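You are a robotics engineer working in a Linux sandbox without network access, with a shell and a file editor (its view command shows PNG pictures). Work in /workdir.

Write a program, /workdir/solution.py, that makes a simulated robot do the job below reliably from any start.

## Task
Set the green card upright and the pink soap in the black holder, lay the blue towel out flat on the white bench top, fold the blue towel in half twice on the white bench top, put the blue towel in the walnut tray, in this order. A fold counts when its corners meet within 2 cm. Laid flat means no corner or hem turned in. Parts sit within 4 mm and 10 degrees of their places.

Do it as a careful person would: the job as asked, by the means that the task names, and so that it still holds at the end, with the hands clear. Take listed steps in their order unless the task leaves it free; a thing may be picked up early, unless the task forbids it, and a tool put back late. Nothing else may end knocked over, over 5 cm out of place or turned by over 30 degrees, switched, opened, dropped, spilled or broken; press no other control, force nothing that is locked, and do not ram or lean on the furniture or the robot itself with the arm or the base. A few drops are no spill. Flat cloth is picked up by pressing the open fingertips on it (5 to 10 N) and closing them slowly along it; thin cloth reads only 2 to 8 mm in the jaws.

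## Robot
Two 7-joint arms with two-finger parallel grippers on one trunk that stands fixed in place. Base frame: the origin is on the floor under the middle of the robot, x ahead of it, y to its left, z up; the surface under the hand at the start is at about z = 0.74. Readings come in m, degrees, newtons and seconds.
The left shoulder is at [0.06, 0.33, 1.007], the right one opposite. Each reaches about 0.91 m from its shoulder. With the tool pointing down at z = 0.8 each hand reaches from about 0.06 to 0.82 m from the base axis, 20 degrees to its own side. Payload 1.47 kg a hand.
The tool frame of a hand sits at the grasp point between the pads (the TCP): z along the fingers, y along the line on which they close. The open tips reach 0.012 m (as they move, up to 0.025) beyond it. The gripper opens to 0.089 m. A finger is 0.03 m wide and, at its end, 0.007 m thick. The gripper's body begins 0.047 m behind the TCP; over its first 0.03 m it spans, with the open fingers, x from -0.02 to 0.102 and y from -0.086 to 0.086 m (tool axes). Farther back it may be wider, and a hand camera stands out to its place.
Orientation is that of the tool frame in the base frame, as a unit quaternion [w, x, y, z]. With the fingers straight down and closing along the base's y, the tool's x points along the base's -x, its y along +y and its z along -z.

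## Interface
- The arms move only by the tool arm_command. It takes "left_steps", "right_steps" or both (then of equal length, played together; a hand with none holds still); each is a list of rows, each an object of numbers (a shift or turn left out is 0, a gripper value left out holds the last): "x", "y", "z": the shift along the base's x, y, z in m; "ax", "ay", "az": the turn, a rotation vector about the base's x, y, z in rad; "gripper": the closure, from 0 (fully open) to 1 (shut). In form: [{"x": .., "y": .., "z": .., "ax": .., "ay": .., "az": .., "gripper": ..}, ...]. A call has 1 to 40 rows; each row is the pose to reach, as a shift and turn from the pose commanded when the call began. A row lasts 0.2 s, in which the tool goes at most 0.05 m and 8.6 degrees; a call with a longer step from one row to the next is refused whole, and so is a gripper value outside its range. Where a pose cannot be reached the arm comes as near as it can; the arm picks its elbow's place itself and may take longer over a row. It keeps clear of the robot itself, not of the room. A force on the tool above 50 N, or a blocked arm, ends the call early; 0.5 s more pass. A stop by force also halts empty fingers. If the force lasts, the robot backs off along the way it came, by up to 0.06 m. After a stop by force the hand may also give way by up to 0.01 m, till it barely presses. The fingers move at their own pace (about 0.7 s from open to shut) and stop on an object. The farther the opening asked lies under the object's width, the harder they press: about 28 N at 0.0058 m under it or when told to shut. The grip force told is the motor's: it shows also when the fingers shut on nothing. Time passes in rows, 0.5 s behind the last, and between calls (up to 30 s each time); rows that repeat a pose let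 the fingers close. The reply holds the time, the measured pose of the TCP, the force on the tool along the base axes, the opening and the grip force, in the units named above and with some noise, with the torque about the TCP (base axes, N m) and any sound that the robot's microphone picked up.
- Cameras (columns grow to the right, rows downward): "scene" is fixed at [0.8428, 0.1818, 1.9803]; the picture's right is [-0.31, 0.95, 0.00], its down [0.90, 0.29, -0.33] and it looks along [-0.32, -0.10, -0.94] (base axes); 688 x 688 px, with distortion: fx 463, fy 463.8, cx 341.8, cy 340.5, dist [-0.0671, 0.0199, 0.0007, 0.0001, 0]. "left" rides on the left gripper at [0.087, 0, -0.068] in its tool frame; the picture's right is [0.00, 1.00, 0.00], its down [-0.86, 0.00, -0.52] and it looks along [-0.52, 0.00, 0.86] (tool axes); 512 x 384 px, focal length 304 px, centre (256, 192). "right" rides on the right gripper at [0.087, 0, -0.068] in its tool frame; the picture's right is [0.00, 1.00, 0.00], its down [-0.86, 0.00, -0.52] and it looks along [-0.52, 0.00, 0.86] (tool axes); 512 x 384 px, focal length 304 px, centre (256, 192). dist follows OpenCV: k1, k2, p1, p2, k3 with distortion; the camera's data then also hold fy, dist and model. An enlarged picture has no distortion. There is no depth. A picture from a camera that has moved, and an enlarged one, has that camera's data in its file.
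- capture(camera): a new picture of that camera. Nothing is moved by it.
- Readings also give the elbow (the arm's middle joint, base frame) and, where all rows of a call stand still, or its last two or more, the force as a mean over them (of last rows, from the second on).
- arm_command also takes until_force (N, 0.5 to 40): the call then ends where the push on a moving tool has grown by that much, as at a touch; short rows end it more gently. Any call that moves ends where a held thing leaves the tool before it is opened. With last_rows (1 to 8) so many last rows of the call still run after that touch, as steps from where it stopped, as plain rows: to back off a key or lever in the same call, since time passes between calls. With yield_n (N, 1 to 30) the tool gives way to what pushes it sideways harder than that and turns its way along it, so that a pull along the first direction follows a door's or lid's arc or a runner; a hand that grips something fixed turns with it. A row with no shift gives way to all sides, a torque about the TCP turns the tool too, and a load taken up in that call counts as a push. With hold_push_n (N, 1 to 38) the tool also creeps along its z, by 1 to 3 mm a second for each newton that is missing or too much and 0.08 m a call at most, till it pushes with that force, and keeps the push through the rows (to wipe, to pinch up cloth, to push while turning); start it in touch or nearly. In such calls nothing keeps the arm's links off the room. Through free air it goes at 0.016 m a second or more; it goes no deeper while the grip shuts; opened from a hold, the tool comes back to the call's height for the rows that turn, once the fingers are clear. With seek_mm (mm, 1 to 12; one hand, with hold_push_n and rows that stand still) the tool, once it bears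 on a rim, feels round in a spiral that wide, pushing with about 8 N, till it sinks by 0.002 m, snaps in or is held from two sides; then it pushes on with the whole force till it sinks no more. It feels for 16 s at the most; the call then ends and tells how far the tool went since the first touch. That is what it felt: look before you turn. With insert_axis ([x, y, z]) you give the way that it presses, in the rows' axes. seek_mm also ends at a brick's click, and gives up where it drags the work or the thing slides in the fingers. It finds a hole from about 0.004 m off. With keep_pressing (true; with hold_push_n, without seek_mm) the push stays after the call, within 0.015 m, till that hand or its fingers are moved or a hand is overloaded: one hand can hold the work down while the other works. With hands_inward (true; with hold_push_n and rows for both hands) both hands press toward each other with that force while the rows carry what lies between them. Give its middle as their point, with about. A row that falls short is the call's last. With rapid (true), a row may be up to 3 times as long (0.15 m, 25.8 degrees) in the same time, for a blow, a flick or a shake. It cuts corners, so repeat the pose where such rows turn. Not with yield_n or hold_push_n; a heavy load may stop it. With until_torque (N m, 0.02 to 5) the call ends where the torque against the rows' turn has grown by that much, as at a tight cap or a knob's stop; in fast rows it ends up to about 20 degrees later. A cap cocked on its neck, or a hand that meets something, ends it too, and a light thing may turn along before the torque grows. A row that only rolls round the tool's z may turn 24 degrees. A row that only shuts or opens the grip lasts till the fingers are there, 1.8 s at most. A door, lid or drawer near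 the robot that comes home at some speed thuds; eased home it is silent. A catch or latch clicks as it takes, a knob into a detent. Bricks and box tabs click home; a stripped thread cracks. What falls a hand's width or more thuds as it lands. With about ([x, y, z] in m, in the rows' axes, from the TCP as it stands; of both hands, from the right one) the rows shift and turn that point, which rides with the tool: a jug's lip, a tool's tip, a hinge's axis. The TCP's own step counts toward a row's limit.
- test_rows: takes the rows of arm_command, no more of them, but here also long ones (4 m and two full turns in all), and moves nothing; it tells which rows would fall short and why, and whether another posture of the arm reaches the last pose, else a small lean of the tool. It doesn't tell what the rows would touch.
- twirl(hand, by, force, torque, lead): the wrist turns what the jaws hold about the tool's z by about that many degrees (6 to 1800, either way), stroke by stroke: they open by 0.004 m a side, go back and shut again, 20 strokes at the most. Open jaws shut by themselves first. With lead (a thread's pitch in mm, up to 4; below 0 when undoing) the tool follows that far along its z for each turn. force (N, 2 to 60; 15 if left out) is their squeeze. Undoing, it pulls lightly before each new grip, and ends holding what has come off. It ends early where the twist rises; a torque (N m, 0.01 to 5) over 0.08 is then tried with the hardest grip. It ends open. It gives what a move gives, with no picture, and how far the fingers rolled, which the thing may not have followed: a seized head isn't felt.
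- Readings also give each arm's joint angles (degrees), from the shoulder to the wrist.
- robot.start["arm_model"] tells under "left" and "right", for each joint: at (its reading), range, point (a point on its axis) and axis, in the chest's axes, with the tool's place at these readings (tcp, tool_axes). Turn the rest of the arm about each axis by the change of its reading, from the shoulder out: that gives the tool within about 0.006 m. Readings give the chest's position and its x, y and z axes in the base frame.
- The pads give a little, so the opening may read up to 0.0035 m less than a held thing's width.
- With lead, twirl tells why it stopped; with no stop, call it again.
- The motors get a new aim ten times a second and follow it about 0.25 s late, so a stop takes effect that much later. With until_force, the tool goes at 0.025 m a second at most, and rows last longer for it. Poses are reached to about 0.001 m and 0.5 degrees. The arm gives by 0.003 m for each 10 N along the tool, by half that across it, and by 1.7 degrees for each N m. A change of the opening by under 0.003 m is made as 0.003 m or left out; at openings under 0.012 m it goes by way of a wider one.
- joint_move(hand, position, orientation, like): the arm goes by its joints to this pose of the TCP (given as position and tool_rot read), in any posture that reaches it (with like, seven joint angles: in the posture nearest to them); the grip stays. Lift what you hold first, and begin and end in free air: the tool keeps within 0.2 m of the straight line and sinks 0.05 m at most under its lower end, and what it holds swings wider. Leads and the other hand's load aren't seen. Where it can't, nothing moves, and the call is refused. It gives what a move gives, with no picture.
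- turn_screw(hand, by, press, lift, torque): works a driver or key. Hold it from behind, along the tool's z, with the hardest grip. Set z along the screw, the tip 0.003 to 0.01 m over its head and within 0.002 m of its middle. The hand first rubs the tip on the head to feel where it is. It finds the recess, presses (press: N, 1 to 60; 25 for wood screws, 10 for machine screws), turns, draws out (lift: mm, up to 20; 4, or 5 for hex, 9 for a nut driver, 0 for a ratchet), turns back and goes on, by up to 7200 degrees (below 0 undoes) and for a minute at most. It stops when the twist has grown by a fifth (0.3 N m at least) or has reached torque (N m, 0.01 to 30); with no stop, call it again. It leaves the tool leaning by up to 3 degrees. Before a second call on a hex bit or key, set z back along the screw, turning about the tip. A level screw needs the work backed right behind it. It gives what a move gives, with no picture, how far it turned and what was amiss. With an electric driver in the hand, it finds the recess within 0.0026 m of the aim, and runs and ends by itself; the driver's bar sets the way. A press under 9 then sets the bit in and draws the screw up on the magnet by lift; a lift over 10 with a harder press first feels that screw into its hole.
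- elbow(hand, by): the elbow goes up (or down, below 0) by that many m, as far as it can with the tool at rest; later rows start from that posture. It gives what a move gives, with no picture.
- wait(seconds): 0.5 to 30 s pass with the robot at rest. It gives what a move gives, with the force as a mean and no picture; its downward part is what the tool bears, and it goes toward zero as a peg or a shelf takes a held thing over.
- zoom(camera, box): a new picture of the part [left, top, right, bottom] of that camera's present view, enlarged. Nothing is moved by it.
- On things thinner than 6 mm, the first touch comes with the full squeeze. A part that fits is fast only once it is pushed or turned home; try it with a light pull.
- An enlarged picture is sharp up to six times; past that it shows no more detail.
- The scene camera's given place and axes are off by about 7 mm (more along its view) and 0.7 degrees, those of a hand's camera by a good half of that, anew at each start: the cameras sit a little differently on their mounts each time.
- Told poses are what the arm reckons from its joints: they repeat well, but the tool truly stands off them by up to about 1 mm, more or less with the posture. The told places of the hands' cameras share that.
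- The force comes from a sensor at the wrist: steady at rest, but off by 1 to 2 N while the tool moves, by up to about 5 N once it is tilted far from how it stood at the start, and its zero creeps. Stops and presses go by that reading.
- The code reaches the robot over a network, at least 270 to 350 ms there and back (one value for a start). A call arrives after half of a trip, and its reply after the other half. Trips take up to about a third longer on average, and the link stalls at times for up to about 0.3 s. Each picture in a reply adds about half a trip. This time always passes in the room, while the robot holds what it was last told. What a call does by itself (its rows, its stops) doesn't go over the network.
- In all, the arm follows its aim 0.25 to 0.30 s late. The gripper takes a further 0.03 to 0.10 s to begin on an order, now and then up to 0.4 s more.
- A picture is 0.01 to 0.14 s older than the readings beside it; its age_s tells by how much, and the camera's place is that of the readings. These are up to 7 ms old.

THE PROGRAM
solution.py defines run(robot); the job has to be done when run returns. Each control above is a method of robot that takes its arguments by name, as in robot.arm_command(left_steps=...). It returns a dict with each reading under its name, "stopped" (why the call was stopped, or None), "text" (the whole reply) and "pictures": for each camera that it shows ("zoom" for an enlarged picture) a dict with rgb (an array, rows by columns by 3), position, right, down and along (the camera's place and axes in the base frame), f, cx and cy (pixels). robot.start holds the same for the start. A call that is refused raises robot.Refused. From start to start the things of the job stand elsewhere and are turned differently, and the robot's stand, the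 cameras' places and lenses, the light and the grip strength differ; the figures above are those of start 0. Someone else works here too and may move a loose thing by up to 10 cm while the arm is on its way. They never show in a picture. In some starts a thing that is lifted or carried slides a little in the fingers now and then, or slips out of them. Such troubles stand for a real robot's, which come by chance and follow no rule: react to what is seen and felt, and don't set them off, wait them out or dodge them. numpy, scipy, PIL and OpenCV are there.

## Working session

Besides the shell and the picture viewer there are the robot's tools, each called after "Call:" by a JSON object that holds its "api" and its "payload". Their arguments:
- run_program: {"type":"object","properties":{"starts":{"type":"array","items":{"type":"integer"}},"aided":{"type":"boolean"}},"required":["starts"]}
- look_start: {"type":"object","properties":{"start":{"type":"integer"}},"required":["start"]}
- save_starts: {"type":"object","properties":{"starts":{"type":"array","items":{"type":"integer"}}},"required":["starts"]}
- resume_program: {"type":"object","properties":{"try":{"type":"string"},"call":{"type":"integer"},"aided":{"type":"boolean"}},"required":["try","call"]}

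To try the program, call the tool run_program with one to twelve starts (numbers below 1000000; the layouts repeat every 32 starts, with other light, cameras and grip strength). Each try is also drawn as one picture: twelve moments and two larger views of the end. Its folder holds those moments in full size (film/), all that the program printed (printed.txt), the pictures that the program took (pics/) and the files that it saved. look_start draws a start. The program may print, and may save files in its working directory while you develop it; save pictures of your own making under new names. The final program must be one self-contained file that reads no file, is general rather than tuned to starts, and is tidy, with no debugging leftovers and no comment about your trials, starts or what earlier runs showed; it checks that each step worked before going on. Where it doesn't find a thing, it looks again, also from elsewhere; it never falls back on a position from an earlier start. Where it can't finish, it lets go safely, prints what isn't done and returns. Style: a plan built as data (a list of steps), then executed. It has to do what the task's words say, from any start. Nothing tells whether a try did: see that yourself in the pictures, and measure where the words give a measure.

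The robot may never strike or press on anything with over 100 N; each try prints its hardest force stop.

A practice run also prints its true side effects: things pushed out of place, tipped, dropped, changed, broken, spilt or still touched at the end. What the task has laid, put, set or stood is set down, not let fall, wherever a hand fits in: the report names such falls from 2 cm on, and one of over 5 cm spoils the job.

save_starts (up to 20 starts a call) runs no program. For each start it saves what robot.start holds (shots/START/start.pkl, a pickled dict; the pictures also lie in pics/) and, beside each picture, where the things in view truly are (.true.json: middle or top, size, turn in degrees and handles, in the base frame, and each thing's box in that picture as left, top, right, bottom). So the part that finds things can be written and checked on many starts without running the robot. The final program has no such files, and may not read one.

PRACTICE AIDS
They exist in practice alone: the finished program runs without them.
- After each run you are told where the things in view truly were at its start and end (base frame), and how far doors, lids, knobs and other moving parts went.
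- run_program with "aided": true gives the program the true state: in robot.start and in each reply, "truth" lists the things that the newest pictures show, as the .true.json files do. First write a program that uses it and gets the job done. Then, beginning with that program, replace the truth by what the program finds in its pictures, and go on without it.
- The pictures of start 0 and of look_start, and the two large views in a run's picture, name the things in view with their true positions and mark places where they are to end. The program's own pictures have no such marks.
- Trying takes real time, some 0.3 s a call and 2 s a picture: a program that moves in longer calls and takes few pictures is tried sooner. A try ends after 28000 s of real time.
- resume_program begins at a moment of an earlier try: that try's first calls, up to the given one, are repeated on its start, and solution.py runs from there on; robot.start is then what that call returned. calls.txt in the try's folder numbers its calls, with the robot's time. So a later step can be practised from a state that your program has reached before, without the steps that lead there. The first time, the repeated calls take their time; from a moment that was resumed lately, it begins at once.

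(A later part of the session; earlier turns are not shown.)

Call:
{"api": "run_program", "payload": {"starts": [9,10,14,24,47,34,12,8,6,41,21,29], "aided": true}}

```text
start 9: the program ran to its end; ended at 123 s after 66 calls; force stops 0; side effects: none; picture: runs/133_start9/film.png
truly, at the start (base frame, m): black holder middle [0.455, 0.617, 0.755], turned -88.0 degrees; green card middle [0.721, 0.649, 0.783], turned -125.0 degrees; pink soap middle [0.481, 0.729, 0.749], turned -147.0 degrees; blue towel middle [0.595, 0.305, 0.762], its own corners [[0.529, 0.284, 0.743], [0.642, 0.208, 0.743], [0.679, 0.441, 0.743], [0.498, 0.257, 0.777]], 27% lying open; white bench top top [0.679, 0.3, 0.74], turned -90.0 degrees; tray top [0.526, -0.005, 0.745], turned -98.0 degrees; walnut tray middle [0.526, -0.005, 0.752], turned -98.0 degrees
truly, at the end (base frame, m): black holder middle [0.455, 0.617, 0.755], turned -88.0 degrees; green card middle [0.486, 0.616, 0.791], turned -89.0 degrees; pink soap middle [0.437, 0.617, 0.765], turned -88.0 degrees; blue towel middle [0.595, 0.305, 0.762], its own corners [[0.529, 0.284, 0.743], [0.642, 0.208, 0.743], [0.679, 0.441, 0.743], [0.498, 0.257, 0.777]], 27% lying open; white bench top top [0.679, 0.3, 0.74], turned -90.0 degrees; tray top [0.526, -0.005, 0.745], turned -98.0 degrees; cream card middle [0.758, 0.622, 0.783], turned -126.0 degrees; oak card rack middle [0.757, 0.622, 0.751], turned -126.0 degrees; red card middle [0.792, 0.598, 0.783], turned -126.0 degrees

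start 10: the program ran to its end; ended at 132 s after 68 calls; force stops 0; side effects: none; picture: runs/133_start10/film.png
truly, at the start (base frame, m): black holder middle [0.339, 0.468, 0.755], turned 61.0 degrees; green card middle [0.531, 0.525, 0.783], turned -64.0 degrees; pink soap middle [0.423, 0.604, 0.749], turned 17.0 degrees; blue towel middle [0.423, 0.202, 0.761], its own corners [[0.353, 0.198, 0.743], [0.456, 0.102, 0.743], [0.519, 0.346, 0.744], [0.304, 0.182, 0.767]], 29% lying open; white bench top top [0.579, 0.2, 0.74], turned -90.0 degrees; tray top [0.475, -0.134, 0.745], turned -87.0 degrees; cream card middle [0.569, 0.544, 0.783], turned -64.0 degrees; red card middle [0.607, 0.562, 0.783], turned -64.0 degrees; oak card rack middle [0.569, 0.544, 0.751], turned -64.0 degrees; walnut tray middle [0.475, -0.134, 0.752], turned -87.0 degrees
truly, at the end (base frame, m): black holder middle [0.338, 0.468, 0.755], turned 61.0 degrees; green card middle [0.31, 0.485, 0.791], turned 61.0 degrees; pink soap middle [0.355, 0.46, 0.765], turned -119.0 degrees; blue towel middle [0.423, 0.202, 0.761], its own corners [[0.353, 0.198, 0.743], [0.456, 0.102, 0.743], [0.519, 0.346, 0.744], [0.304, 0.182, 0.767]], 29% lying open; white bench top top [0.579, 0.2, 0.74], turned -90.0 degrees; tray top [0.475, -0.134, 0.745], turned -87.0 degrees; cream card middle [0.569, 0.544, 0.783], turned -64.0 degrees; oak card rack middle [0.569, 0.544, 0.751], turned -64.0 degrees; red card middle [0.607, 0.562, 0.783], turned -64.0 degrees

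start 14: the program ran to its end; ended at 130 s after 65 calls; force stops 0; side effects: none; picture: runs/133_start14/film.png
truly, at the start (base frame, m): black holder middle [0.542, 0.203, 0.755], turned 38.0 degrees; green card middle [0.748, 0.292, 0.783], turned -116.0 degrees; pink soap middle [0.586, 0.382, 0.749], turned 62.0 degrees; blue towel middle [0.556, -0.096, 0.763], its own corners [[0.478, -0.089, 0.743], [0.571, -0.217, 0.749], [0.701, -0.108, 0.75], [0.455, -0.111, 0.748]], 25% lying open; white bench top top [0.729, -0.1, 0.74], turned -90.0 degrees; tray top [0.679, -0.332, 0.745], turned -103.0 degrees; walnut tray middle [0.679, -0.332, 0.752], turned -103.0 degrees
truly, at the end (base frame, m): black holder middle [0.542, 0.203, 0.755], turned 38.0 degrees; pink soap middle [0.553, 0.19, 0.765], turned 39.0 degrees; blue towel middle [0.556, -0.096, 0.763], its own corners [[0.478, -0.089, 0.743], [0.571, -0.217, 0.749], [0.701, -0.108, 0.75], [0.455, -0.111, 0.748]], 25% lying open; white bench top top [0.729, -0.1, 0.74], turned -90.0 degrees; tray top [0.679, -0.332, 0.745], turned -103.0 degrees; cream card middle [0.785, 0.274, 0.783], turned -116.0 degrees; oak card rack middle [0.785, 0.274, 0.751], turned -116.0 degrees; red card middle [0.823, 0.255, 0.783], turned -116.0 degrees

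start 24: the program ran to its end; ended at 112 s after 66 calls; force stops 0; side effects: none; picture: runs/133_start24/film.png
truly, at the start (base frame, m): black holder middle [0.505, 0.269, 0.755], turned 174.0 degrees; green card middle [0.727, 0.242, 0.783], turned -117.0 degrees; pink soap middle [0.507, 0.405, 0.749], turned -17.0 degrees; blue towel middle [0.512, -0.02, 0.76], its own corners [[0.454, -0.028, 0.743], [0.549, -0.124, 0.743], [0.598, 0.132, 0.744], [0.386, -0.033, 0.766]], 29% lying open; white bench top top [0.679, -0.05, 0.74], turned -90.0 degrees; tray top [0.602, -0.275, 0.745], turned -81.0 degrees; walnut tray middle [0.602, -0.275, 0.752], turned -81.0 degrees
truly, at the end (base frame, m): black holder middle [0.506, 0.271, 0.755], turned 172.0 degrees; green card middle [0.5, 0.239, 0.791], turned 172.0 degrees; pink soap middle [0.507, 0.288, 0.765], turned -8.0 degrees; blue towel middle [0.512, -0.02, 0.76], its own corners [[0.454, -0.028, 0.743], [0.549, -0.124, 0.743], [0.598, 0.132, 0.744], [0.386, -0.033, 0.766]], 29% lying open; white bench top top [0.679, -0.05, 0.74], turned -90.0 degrees; tray top [0.602, -0.275, 0.745], turned -81.0 degrees; cream card middle [0.765, 0.223, 0.783], turned -117.0 degrees; oak card rack middle [0.765, 0.223, 0.751], turned -117.0 degrees; red card middle [0.802, 0.203, 0.783], turned -117.0 degrees

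start 47: the program ran to its end; ended at 120 s after 66 calls; force stops 0; side effects: none; picture: runs/133_start47/film.png
truly, at the start (base frame, m): black holder middle [0.345, 0.397, 0.755], turned 141.0 degrees; green card middle [0.589, 0.218, 0.783], turned -63.0 degrees; pink soap middle [0.436, 0.248, 0.749], turned -141.0 degrees; blue towel middle [0.459, -0.059, 0.758], its own corners [[0.389, -0.075, 0.743], [0.501, -0.161, 0.743], [0.582, 0.084, 0.744], [0.327, -0.037, 0.751]], 34% lying open; white bench top top [0.579, -0.05, 0.74], turned -90.0 degrees; tray top [0.525, -0.443, 0.745], turned -76.0 degrees; cream card middle [0.626, 0.237, 0.783], turned -63.0 degrees; oak card rack middle [0.626, 0.237, 0.751], turned -63.0 degrees; red card middle [0.664, 0.256, 0.783], turned -63.0 degrees; walnut tray middle [0.525, -0.443, 0.752], turned -76.0 degrees
truly, at the end (base frame, m): black holder middle [0.345, 0.397, 0.755], turned 141.0 degrees; green card middle [0.324, 0.373, 0.791], turned -40.0 degrees; pink soap middle [0.356, 0.412, 0.765], turned -39.0 degrees; blue towel middle [0.459, -0.059, 0.758], its own corners [[0.389, -0.075, 0.743], [0.501, -0.161, 0.743], [0.582, 0.084, 0.744], [0.327, -0.037, 0.751]], 34% lying open; white bench top top [0.579, -0.05, 0.74], turned -90.0 degrees; tray top [0.525, -0.443, 0.745], turned -76.0 degrees; cream card middle [0.627, 0.237, 0.783], turned -64.0 degrees; oak card rack middle [0.627, 0.237, 0.751], turned -63.0 degrees; red card middle [0.664, 0.256, 0.783], turned -64.0 degrees; walnut tray middle [0.525, -0.443, 0.752], turned -76.0 degrees

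start 34: the program ran to its end; ended at 419 s after 239 calls; force stops 0; side effects: none; picture: runs/133_start34/film.png
truly, at the start (base frame, m): black holder middle [0.267, 0.375, 0.755], turned 178.0 degrees; green card middle [0.566, 0.242, 0.783], turned -87.0 degrees; pink soap middle [0.379, 0.397, 0.749], turned -124.0 degrees; blue towel middle [0.366, 0.051, 0.763], its own corners [[0.279, -0.007, 0.743], [0.441, -0.019, 0.743], [0.366, 0.184, 0.743], [0.297, -0.022, 0.766]], 27% lying open; white bench top top [0.529, 0.0, 0.74], turned -90.0 degrees; tray top [0.427, -0.377, 0.745], turned -92.0 degrees; cream card middle [0.608, 0.244, 0.783], turned -87.0 degrees; red card middle [0.65, 0.246, 0.783], turned -87.0 degrees; oak card rack middle [0.608, 0.244, 0.751], turned -87.0 degrees
truly, at the end (base frame, m): black holder middle [0.267, 0.375, 0.755], turned 178.0 degrees; green card middle [0.266, 0.348, 0.784], turned 178.0 degrees; pink soap middle [0.379, 0.397, 0.749], turned -124.0 degrees; blue towel middle [0.366, 0.051, 0.763], its own corners [[0.279, -0.007, 0.743], [0.441, -0.019, 0.743], [0.366, 0.184, 0.743], [0.297, -0.022, 0.766]], 27% lying open; white bench top top [0.529, 0.0, 0.74], turned -90.0 degrees; tray top [0.427, -0.377, 0.745], turned -92.0 degrees; cream card middle [0.279, 0.267, 0.798], turned 173.0 degrees; oak card rack middle [0.28, 0.278, 0.768], turned 173.0 degrees; red card middle [0.274, 0.227, 0.787], turned 173.0 degrees
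trouble: an arm fell short
trouble: the green card does not go into the holder
trouble: the green card does not go into the holder

start 12: the program ran to its end; ended at 130 s after 68 calls; force stops 0; side effects: none; picture: runs/133_start12/film.png
truly, at the start (base frame, m): black holder middle [0.364, 0.272, 0.755], turned -94.0 degrees; green card middle [0.506, 0.123, 0.783], turned -92.0 degrees; pink soap middle [0.357, 0.103, 0.749], turned 146.0 degrees; blue towel middle [0.419, -0.049, 0.759], its own corners [[0.351, -0.05, 0.743], [0.442, -0.155, 0.743], [0.532, 0.068, 0.743], [0.29, -0.029, 0.758]], 31% lying open; white bench top top [0.579, -0.15, 0.74], turned -90.0 degrees; tray top [0.545, -0.408, 0.745], turned -76.0 degrees; walnut tray middle [0.545, -0.408, 0.752], turned -76.0 degrees; cream card middle [0.548, 0.122, 0.783], turned -92.0 degrees; red card middle [0.59, 0.121, 0.783], turned -92.0 degrees; oak card rack middle [0.548, 0.122, 0.751], turned -92.0 degrees
truly, at the end (base frame, m): black holder middle [0.364, 0.272, 0.755], turned -94.0 degrees; green card middle [0.396, 0.269, 0.791], turned -94.0 degrees; pink soap middle [0.347, 0.274, 0.765], turned -95.0 degrees; blue towel middle [0.419, -0.049, 0.759], its own corners [[0.351, -0.05, 0.743], [0.442, -0.155, 0.743], [0.532, 0.068, 0.743], [0.29, -0.029, 0.757]], 31% lying open; white bench top top [0.579, -0.15, 0.74], turned -90.0 degrees; tray top [0.545, -0.408, 0.745], turned -76.0 degrees; cream card middle [0.549, 0.122, 0.783], turned -92.0 degrees; oak card rack middle [0.549, 0.122, 0.751], turned -92.0 degrees; red card middle [0.591, 0.121, 0.783], turned -92.0 degrees; walnut tray middle [0.545, -0.408, 0.752], turned -76.0 degrees

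start 8: the program ran to its end; ended at 132 s after 71 calls; force stops 0; side effects: none; picture: runs/133_start8/film.png
truly, at the start (base frame, m): black holder middle [0.326, 0.091, 0.755], turned -164.0 degrees; green card middle [0.62, 0.163, 0.783], turned -112.0 degrees; pink soap middle [0.343, 0.241, 0.749], turned -42.0 degrees; blue towel middle [0.399, -0.127, 0.76], its own corners [[0.321, -0.125, 0.744], [0.418, -0.237, 0.743], [0.548, -0.019, 0.743], [0.27, -0.084, 0.75]], 33% lying open; white bench top top [0.579, -0.15, 0.74], turned -90.0 degrees; tray top [0.468, -0.366, 0.745], turned -74.0 degrees; cream card middle [0.659, 0.148, 0.783], turned -112.0 degrees; oak card rack middle [0.659, 0.148, 0.751], turned -112.0 degrees; red card middle [0.698, 0.132, 0.783], turned -112.0 degrees; walnut tray middle [0.468, -0.366, 0.752], turned -74.0 degrees
truly, at the end (base frame, m): black holder middle [0.326, 0.091, 0.755], turned -164.0 degrees; green card middle [0.334, 0.06, 0.791], turned -164.0 degrees; pink soap middle [0.321, 0.109, 0.765], turned 16.0 degrees; blue towel middle [0.399, -0.127, 0.76], its own corners [[0.321, -0.125, 0.744], [0.418, -0.237, 0.743], [0.548, -0.019, 0.743], [0.27, -0.084, 0.75]], 33% lying open; white bench top top [0.579, -0.15, 0.74], turned -90.0 degrees; tray top [0.468, -0.366, 0.745], turned -74.0 degrees; cream card middle [0.659, 0.148, 0.783], turned -112.0 degrees; walnut tray middle [0.468, -0.366, 0.752], turned -74.0 degrees; oak card rack middle [0.659, 0.148, 0.751], turned -112.0 degrees; red card middle [0.698, 0.132, 0.783], turned -112.0 degrees

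start 6: the program ran to its end; ended at 131 s after 63 calls; force stops 0; side effects: none; picture: runs/133_start6/film.png
truly, at the start (base frame, m): black holder middle [0.438, 0.737, 0.755], turned -2.0 degrees; green card middle [0.573, 0.628, 0.783], turned -68.0 degrees; pink soap middle [0.443, 0.549, 0.749], turned 114.0 degrees; blue towel middle [0.423, 0.304, 0.759], its own corners [[0.36, 0.277, 0.743], [0.473, 0.202, 0.743], [0.539, 0.447, 0.743], [0.292, 0.318, 0.764]], 32% lying open; white bench top top [0.629, 0.25, 0.74], turned -90.0 degrees; tray top [0.485, -0.129, 0.745], turned -101.0 degrees; walnut tray middle [0.485, -0.129, 0.752], turned -101.0 degrees; cream card middle [0.612, 0.643, 0.783], turned -68.0 degrees; oak card rack middle [0.612, 0.643, 0.751], turned -68.0 degrees; red card middle [0.65, 0.659, 0.783], turned -68.0 degrees
truly, at the end (base frame, m): black holder middle [0.438, 0.737, 0.755], turned -2.0 degrees; green card middle [0.44, 0.769, 0.791], turned 177.0 degrees; pink soap middle [0.438, 0.718, 0.765], turned -2.0 degrees; blue towel middle [0.423, 0.304, 0.759], its own corners [[0.36, 0.277, 0.743], [0.473, 0.202, 0.743], [0.539, 0.447, 0.743], [0.292, 0.318, 0.764]], 32% lying open; white bench top top [0.629, 0.25, 0.74], turned -90.0 degrees; tray top [0.485, -0.129, 0.745], turned -101.0 degrees; cream card middle [0.611, 0.643, 0.783], turned -68.0 degrees; oak card rack middle [0.611, 0.643, 0.751], turned -68.0 degrees; red card middle [0.65, 0.659, 0.783], turned -68.0 degrees

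start 41: the program ran to its end; ended at 153 s after 79 calls; force stops 0; side effects: none; picture: runs/133_start41/film.png
truly, at the start (base frame, m): black holder middle [0.455, 0.616, 0.755], turned -88.0 degrees; green card middle [0.721, 0.648, 0.783], turned -125.0 degrees; pink soap middle [0.482, 0.729, 0.749], turned -147.0 degrees; blue towel middle [0.595, 0.305, 0.762], its own corners [[0.529, 0.284, 0.743], [0.642, 0.208, 0.743], [0.679, 0.441, 0.743], [0.498, 0.257, 0.777]], 27% lying open; white bench top top [0.679, 0.3, 0.74], turned -90.0 degrees; tray top [0.526, -0.005, 0.745], turned -98.0 degrees; walnut tray middle [0.526, -0.005, 0.752], turned -98.0 degrees
truly, at the end (base frame, m): black holder middle [0.455, 0.617, 0.755], turned -88.0 degrees; green card middle [0.488, 0.617, 0.791], turned -88.0 degrees; pink soap middle [0.437, 0.616, 0.765], turned -88.0 degrees; blue towel middle [0.595, 0.305, 0.762], its own corners [[0.529, 0.284, 0.743], [0.642, 0.208, 0.743], [0.679, 0.441, 0.743], [0.498, 0.257, 0.777]], 27% lying open; white bench top top [0.679, 0.3, 0.74], turned -90.0 degrees; tray top [0.526, -0.005, 0.745], turned -98.0 degrees; cream card middle [0.755, 0.624, 0.783], turned -125.0 degrees; oak card rack middle [0.758, 0.623, 0.751], turned -125.0 degrees; red card middle [0.79, 0.6, 0.783], turned -125.0 degrees

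start 21: the program ran to its end; ended at 164 s after 82 calls; force stops 0; side effects: none; picture: runs/133_start21/film.png
truly, at the start (base frame, m): black holder middle [0.497, 0.413, 0.755], turned 102.0 degrees; green card middle [0.674, 0.528, 0.783], turned -103.0 degrees; pink soap middle [0.446, 0.559, 0.749], turned -146.0 degrees; blue towel middle [0.51, 0.19, 0.759], its own corners [[0.441, 0.167, 0.743], [0.568, 0.096, 0.743], [0.601, 0.348, 0.744], [0.383, 0.176, 0.746]], 32% lying open; white bench top top [0.679, 0.15, 0.74], turned -90.0 degrees; tray top [0.571, -0.239, 0.745], turned -77.0 degrees; walnut tray middle [0.571, -0.239, 0.752], turned -77.0 degrees
truly, at the end (base frame, m): black holder middle [0.497, 0.413, 0.755], turned 102.0 degrees; green card middle [0.466, 0.408, 0.791], turned 102.0 degrees; pink soap middle [0.514, 0.417, 0.765], turned -78.0 degrees; blue towel middle [0.51, 0.19, 0.759], its own corners [[0.441, 0.167, 0.743], [0.568, 0.096, 0.743], [0.601, 0.348, 0.744], [0.383, 0.176, 0.746]], 32% lying open; white bench top top [0.679, 0.15, 0.74], turned -90.0 degrees; tray top [0.571, -0.239, 0.745], turned -77.0 degrees; cream card middle [0.715, 0.519, 0.783], turned -103.0 degrees; oak card rack middle [0.715, 0.519, 0.751], turned -103.0 degrees; red card middle [0.756, 0.509, 0.783], turned -103.0 degrees
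trouble: the pink soap does not sit well in the hand
trouble: the pink soap is not in the hand

start 29: the program ran to its end; ended at 132 s after 70 calls; force stops 0; side effects: none; picture: runs/133_start29/film.png
truly, at the start (base frame, m): black holder middle [0.453, -0.002, 0.755], turned 137.0 degrees; green card middle [0.67, -0.126, 0.783], turned -56.0 degrees; pink soap middle [0.69, 0.018, 0.749], turned 166.0 degrees; blue towel middle [0.596, -0.31, 0.762], its own corners [[0.519, -0.314, 0.743], [0.633, -0.405, 0.743], [0.697, -0.177, 0.743], [0.48, -0.308, 0.79]], 27% lying open; white bench top top [0.729, -0.4, 0.74], turned -90.0 degrees; tray top [0.561, -0.777, 0.745], turned -85.0 degrees
truly, at the end (base frame, m): black holder middle [0.453, -0.002, 0.755], turned 137.0 degrees; green card middle [0.431, -0.025, 0.791], turned -43.0 degrees; pink soap middle [0.467, 0.011, 0.765], turned 137.0 degrees; blue towel middle [0.596, -0.31, 0.762], its own corners [[0.519, -0.314, 0.743], [0.633, -0.405, 0.743], [0.697, -0.177, 0.743], [0.48, -0.308, 0.79]], 27% lying open; white bench top top [0.729, -0.4, 0.74], turned -90.0 degrees; tray top [0.561, -0.777, 0.745], turned -85.0 degrees; cream card middle [0.705, -0.102, 0.783], turned -56.0 degrees; oak card rack middle [0.705, -0.102, 0.751], turned -56.0 degrees; red card middle [0.74, -0.079, 0.783], turned -56.0 degrees
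```

```bash
cd /workdir; for s in 34 9 41 21 24 14 10; do echo == $s; sed -E 's/F=\[[^]]*\] //g; s/ +/ /g; s/([0-9]\.[0-9])[0-9]+/\1/g' runs/133_start$s/log.txt | grep -v -E 'survey|CK 0' | cut -c1-130 | head -24; done; sed -n 13,40p runs/133_start34/calls.txt | tr '\n' ';'
```

```text
== 34
[24 rt30] CK 13 STEP 1 set the green card upright in the 
true up -1.7 [0.1 0.7 0.0]
in hand 1.0 [-6.2 -1.6 63.3] [0.4 0.3 0.0]
in hand 1.0 [-6.3 0.1 63.0 ] [-0.2 0.3 -0.0]
 err(tool axes) held [-0.4 -0.0 -0.4] holder [-0.9 -0.7 -0.1 ]
 TEXT 28 clock: 61.3 left_position: [0.3, 0.5, 1.0] left_tool_rot: [0.0, 0.9, 0.3, 0.0] left_ft_force: [0.3, 0.2, 0.0] left_ft_tor
TROUBLE an arm fell short
FAILED set the green card upright in the black holder
[68 rt90] CK 31 STEP 1 set the green card upright in the 
in hand 1.0 [-6.7 -0.1 62.6] [0.0 0.3 0. ]
 err(tool axes) held [ 0.3 -0.2 0.1] holder [-1.2 -0.9 -0.2]
 TEXT 35 clock: 79.4 left_position: [0.3, 0.5, 1.0] left_tool_rot: [0.0, 0.9, 0.3, 0.0] left_ft_force: [0.0, 0.2, -0.2] left_ft_to
 TEXT 36 clock: 80.6 left_position: [0.3, 0.5, 1.0] left_tool_rot: [0.0, 0.9, 0.3, 0.0] left_ft_force: [-0.3, 0.1, -0.2] left_ft_t
lowered 3.5 [ 1.0 -2.4 25.3] [ 0. -0.7 0.9] stopped in row 5 (ri
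 TEXT 40 clock: 88.3 left_position: [0.3, 0.5, 1.0] left_tool_rot: [0.0, 0.9, 0.3, 0.0] left_ft_force: [0.1, 0.3, 0.0] left_ft_tor
lowered 3.5 [-0.8 0.2 5.9] [-0.3 -0.2 3. ] None
lowered 3.5 [-0.3 0.2 6.9] [-0.1 -0.8 -0.5] stopped in row 4 (ri
 TEXT 46 clock: 97.8 left_position: [0.3, 0.5, 1.0] left_tool_rot: [0.0, 0.9, 0.3, 0.0] left_ft_force: [0.0, 0.2, -0.1] left_ft_to
lowered 3.5 [-0.0 0.5 7.7] [ 0. -0.2 -0.1] None
 TEXT 49 clock: 102.7 left_position: [0.3, 0.5, 1.0] left_tool_rot: [0.0, 0.9, 0.3, 0.0] left_ft_force: [0.1, 0.4, 0.0] left_ft_to
lowered 3.5 [-1.0 0.2 6.0] [ 0. -0.2 2.5] None
 TEXT 52 clock: 107.3 left_position: [0.3, 0.5, 1.0] left_tool_rot: [0.0, 0.9, 0.3, 0.0] left_ft_force: [-0.1, 0.3, -0.2] left_ft_
lowered 3.5 [-0.4 0.1 6.4] [ 0.1 0. -0.1] None
 TEXT 55 clock: 112.1 left_position: [0.3, 0.5, 1.0] left_tool_rot: [0.0, 0.9, 0.3, 0.0] left_ft_force: [-0.1, 0.3, -0.3] left_ft_
== 9
[21 rt28] CK 13 STEP 1 set the green card upright in the 
true up -2.5 [-0.3 -0.2 -0.0]
in hand 0.9 [-4.1 0.8 63.4] [-0.3 0.2 -0.0]
in hand 1.0 [-4.3 -0.0 63.4] [ 0.1 -0.0 -0.0]
 err(tool axes) held [-0.0 0.2 -0.7] holder [-0.9 -0.7 -0.1]
lowered 3.5 [-0.2 0.2 2.4] [ 0. -0.1 0.6] stopped in row 14 (l
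lowered 3.5 [-0.0 0.0 -2.7] [-0.1 0.1 0.1] None
lowered 3.5 [ 0.1 -0.2 -0.0] [0.2 0.1 0.9] stopped in row 11 (l
seated green card 1.0 [ 1.5 -0.9 1.8] 0.8 -0.0
[80 rt103] CK 44 STEP 2 set the pink soap in the black hol
in hand 0.8 [ 0.6 -0.3 26.7] [-1.0 -0.2 -0.0]
in hand 0.8 [ 2.1 -0.8 26.6] [-0.9 -0.3 -0.0]
 err(tool axes) held [ 0.8 -0.9 -0.2] holder [ 0.4 -0.8 -0.0]
lowered 3.5 [-0.0 0.1 3.3] [-0.6 0. -0.2] stopped in row 6 (le
lowered 10.0 [-0.3 0.6 2.8] [-0.6 -0.3 0.1] stopped in row 4 (le
seated pink soap 1.0 [-0.7 -0.5 4.2] 0.0 0.0
[122 rt152] CK 66 STEP 3 lay the blue towel out flat
STOPPED
== 41
[28 rt34] CK 15 STEP 1 set the green card upright in the 
true up -0.0 [-0.1 -0.1 -0.0]
in hand 0.9 [-4.5 -0.0 63.6] [ 0.3 0.1 -0.1]
in hand 0.9 [-4.1 -0.7 63.6] [ 0.2 0.0 -0.0]
 err(tool axes) held [ 0.0 -0.4 -0.4] holder [-0.4 -0.3 -0.0]
lowered 3.5 [ 0.1 -0.1 2.0] [-0.2 0.4 0.4] stopped in row 14 (l
lowered 3.5 [-0.3 -1.1 -2.8 ] [-0.3 -0.1 0. ] None
lowered 3.5 [-0.2 3.1 8.2] [-0.3 0.6 0.1] stopped in row 6 (le
lowered 9.0 [0.2 1.6 5.9] [-2.4 -1.9 2.9] stopped in row 6 (le
in hand 1.0 [-2.9 -0.3 63.8] [-0.3 0.0 -0.0]
 err(tool axes) held [ 2.0 -0.3 -5.7] holder [ 0.0 -0.0 0.0]
lowered 3.5 [ 0.6 -0.2 6.3] [0. 0.1 0.3] stopped in row 11 (l
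lowered 3.5 [ 0.2 -0.3 -1.4] [ 0.3 -0.1 -0.2] None
lowered 3.5 [0.2 0.7 2.3] [-0.7 -1.6 2.1] stopped in row 12 (l
seated green card 1.0 [ 0.8 -0.0 -0.2] 1.9 0.0
[110 rt136] CK 58 STEP 2 set the pink soap in the black hol
in hand 0.8 [ 0.4 -0.2 28.1] [-0.7 0.0 -0.0]
in hand 0.8 [ 0.8 -0.4 28.0 ] [-0.7 -0.1 -0.0]
 err(tool axes) held [-0.8 -0.5 -0.7] holder [-0.0 -0.9 0.0]
lowered 3.5 [-0.0 -0.4 0.4] [0.1 0.2 0.2] stopped in row 8 (le
seated pink soap 1.0 [ 0.1 -1.1 1.8] 0.1 0.0
[152 rt186] CK 79 STEP 3 lay the blue towel out flat
STOPPED
== 21
[26 rt33] CK 13 STEP 1 set the green card upright in the 
true up -2.7 [-0.1 -0.0 -0. ]
in hand 1.0 [-0.1 -1.0 63.8] [ 0.6 0.0 -0.1]
in hand 1.0 [-0.3 -0.6 63.7] [-0.1 -0.0 -0.0]
 err(tool axes) held [ 0.0 -0.3 0.1] holder [-1.3 -1.1 -0.0]
lowered 3.5 [-0.2 -0.2 1.5] [0.1 0.1 0.8] stopped in row 14 (l
lowered 3.5 [ 0.0 -0.3 -2.7] [-0.2 0.1 0.4] None
lowered 3.5 [ 0.1 -0.4 0.5] [-0.6 -0.3 0.7] stopped in row 11 (l
seated green card 1.0 [ 1.8 -1.1 3.0] 1.2 0.0
[95 rt117] CK 44 STEP 2 set the pink soap in the black hol
in hand 0.0 [-0. 0. 28.5] [0. 0. 0.]
TROUBLE the pink soap does not sit well in the hand
FAILED set the pink soap in the black holder
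[113 rt137] CK 53 STEP 2 set the pink soap in the black hol
in hand 0.0 [ 0. -0. 28.5] [0. 0. 0.]
TROUBLE the pink soap is not in the hand
FAILED set the pink soap in the black holder
[124 rt151] CK 61 STEP 2 set the pink soap in the black hol
in hand 0.9 [ 0.7 -0.5 25.4] [ 1.0 -0.0 0.0]
in hand 0.8 [ 0.9 -0.7 25.5] [ 1.1 -0.1 0.0 ]
 err(tool axes) held [ 0.8 -0.6 0.5 ] holder [-0.0 -0.2 -0.0]
lowered 3.5 [0.0 0.2 0.1] [-0.2 0.3 0.7] stopped in row 8 (le
seated pink soap 1.0 [-0.2 -4.5 3.2 ] 0.0 -0.1
[162 rt195] CK 82 STEP 3 lay the blue towel out flat
== 24
[21 rt27] CK 13 STEP 1 set the green card upright in the 
true up -3.0 [ 2.2 -0.1 0.0]
in hand 1.0 [-1.5 -0.0 63.8] [ 0.5 -0.0 -0.0]
in hand 1.0 [-0.3 -0.6 63.8] [-0.1 -0.0 0.0]
 err(tool axes) held [ 1.2 -0.3 -0.4] holder [-0.6 -2.6 -0.0]
lowered 3.5 [ 0.3 -0.1 2.9] [-0.3 0.3 0.5] stopped in row 14 (l
lowered 3.5 [ 0.3 -0.4 -1.1 ] [-0.5 -1. 2.2] None
lowered 3.5 [ 4.8 -1.0 10.9] [-0.8 -1.4 -0.7] stopped in row 3 (le
lowered 9.0 [ 1.3 -0.1 0.0] [-0.4 -2.6 1. ] None
seated green card 0.9 [ 1.4 -0.8 2.5 ] 1.9 -0.6
[78 rt100] CK 45 STEP 2 set the pink soap in the black hol
in hand 1.0 [-0.0 0.0 27.0] [ 0.9 0.3 -0.0]
in hand 0.9 [ 0.5 0.2 26.5] [1.0 0.0 0.0]
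 err(tool axes) held [-0.5 0.5 -0.9 ] holder [-0.4 -0.8 -0.0]
lowered 3.5 [0.0 0.2 1.4 ] [-0.1 0. 0. ] stopped in row 8 (le
seated pink soap 0.9 [ 0.7 -4.1 3.0 ] 0.3 0.0
[111 rt136] CK 66 STEP 3 lay the blue towel out flat
STOPPED
== 14
[25 rt29] CK 13 STEP 1 set the green card upright in the 
true up -1.2 [ 0.1 -0.0 0.0]
in hand 1.0 [ 0.8 -0.3 63.9 ] [ 0.7 0.0 -0.0]
in hand 1.0 [ 1.9 -0.4 63.9] [-0.3 -0.1 0.0]
 err(tool axes) held [ 1.5 -0.2 -0.2] holder [0.4 0.5 0.0]
lowered 3.5 [ 0.7 -0.0 1.6] [-0.5 -0.2 0.3] stopped in row 14 (l
lowered 3.5 [-1.2 -0.3 -1.8] [-0.2 -0.7 0. ] None
lowered 3.5 [0.9 1.3 0.7] [-0.4 -0.1 0.2] stopped in row 12 (l
seated green card 1.0 [ 0.0 -0.8 1.6] 1.0 0.0
[90 rt112] CK 44 STEP 2 set the pink soap in the black hol
in hand 0.8 [ 0.0 0.3 27.6] [ 0.8 -0.4 0.0]
in hand 0.7 [ 0.2 0.2 29.6] [ 0.5 -0.3 0.0]
 err(tool axes) held [ 0.0 -0.2 -1.7] holder [ 0.0 -0.3 -0.0]
lowered 3.5 [0.1 0.2 1.5] [-0.4 -0.2 0.6] stopped in row 8 (le
seated pink soap 1.0 [ 0.8 -0.5 3.2] 0.1 0.4
[129 rt161] CK 65 STEP 3 lay the blue towel out flat
STOPPED
== 10
[22 rt29] CK 13 STEP 1 set the green card upright in the 
true up -0.1 [2.1 1.1 0.0]
in hand 1.0 [ 0.2 0.1 63.9] [ 0.2 -0.0 0.0]
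in hand 1.0 [ 1.0 0.2 63.9] [-0.5 -0.0 0.0]
 err(tool axes) held [ 0.6 0.3 -1.2] holder [ 0.4 -0.9 0.0]
lowered 3.5 [-0.0 0.0 2.2] [0.1 0.1 0.6] stopped in row 14 (l
lowered 3.5 [ 0.9 -0.1 -1.1] [ 1.2 -0.4 -0.1] stopped in row 7 (le
lowered 3.5 [ 3.0 4.2 10.5] [ 0.5 -0.3 0.4] stopped in row 6 (le
lowered 9.0 [0.8 0.8 0.3] [ 0.9 -1.4 6.8] None
seated green card 1.0 [ 0.2 0.1 -0.3] 2.0 -0.1
[88 rt114] CK 46 STEP 2 set the pink soap in the black hol
in hand 0.8 [-0.8 -0.3 28.2] [-0.5 0.2 0.0]
in hand 0.7 [ 0.1 0.7 28.0] [-0.6 0.1 0.0]
 err(tool axes) held [ 0.4 0.7 -0.9] holder [ 0.1 -1.7 -0.0]
lowered 3.5 [-0.3 -0.7 2.7] [ 0. 0.3 -0.5] stopped in row 6 (le
lowered 10.0 [-0.6 -0.3 0.3] [-3.2 -3.6 6. ] None
seated pink soap 1.0 [ 0.5 -4.5 1.7] 0.3 0.2
[130 rt166] CK 68 STEP 3 lay the blue towel out flat
STOPPED
13 25.5 s zoom;14 31.7 s arm_command;15 32.2 s zoom;16 38.6 s arm_command;17 39.0 s zoom;18 43.3 s arm_command;19 43.7 s zoom;20 45.8 s arm_command;21 49.1 s arm_command;22 51.6 s arm_command;23 52.0 s zoom;24 53.8 s arm_command;25 58.5 s arm_command;26 58.9 s zoom;27 59.8 s zoom;28 61.3 s arm_command;29 67.7 s arm_command;30 68.2 s zoom;31 69.0 s zoom;32 76.5 s arm_command;33 76.8 s zoom;34 77.7 s zoom;35 79.4 s arm_command;36 80.6 s arm_command;37 83.2 s arm_command;38 85.2 s arm_command;39 86.4 s arm_command;40 88.3 s arm_command;
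```

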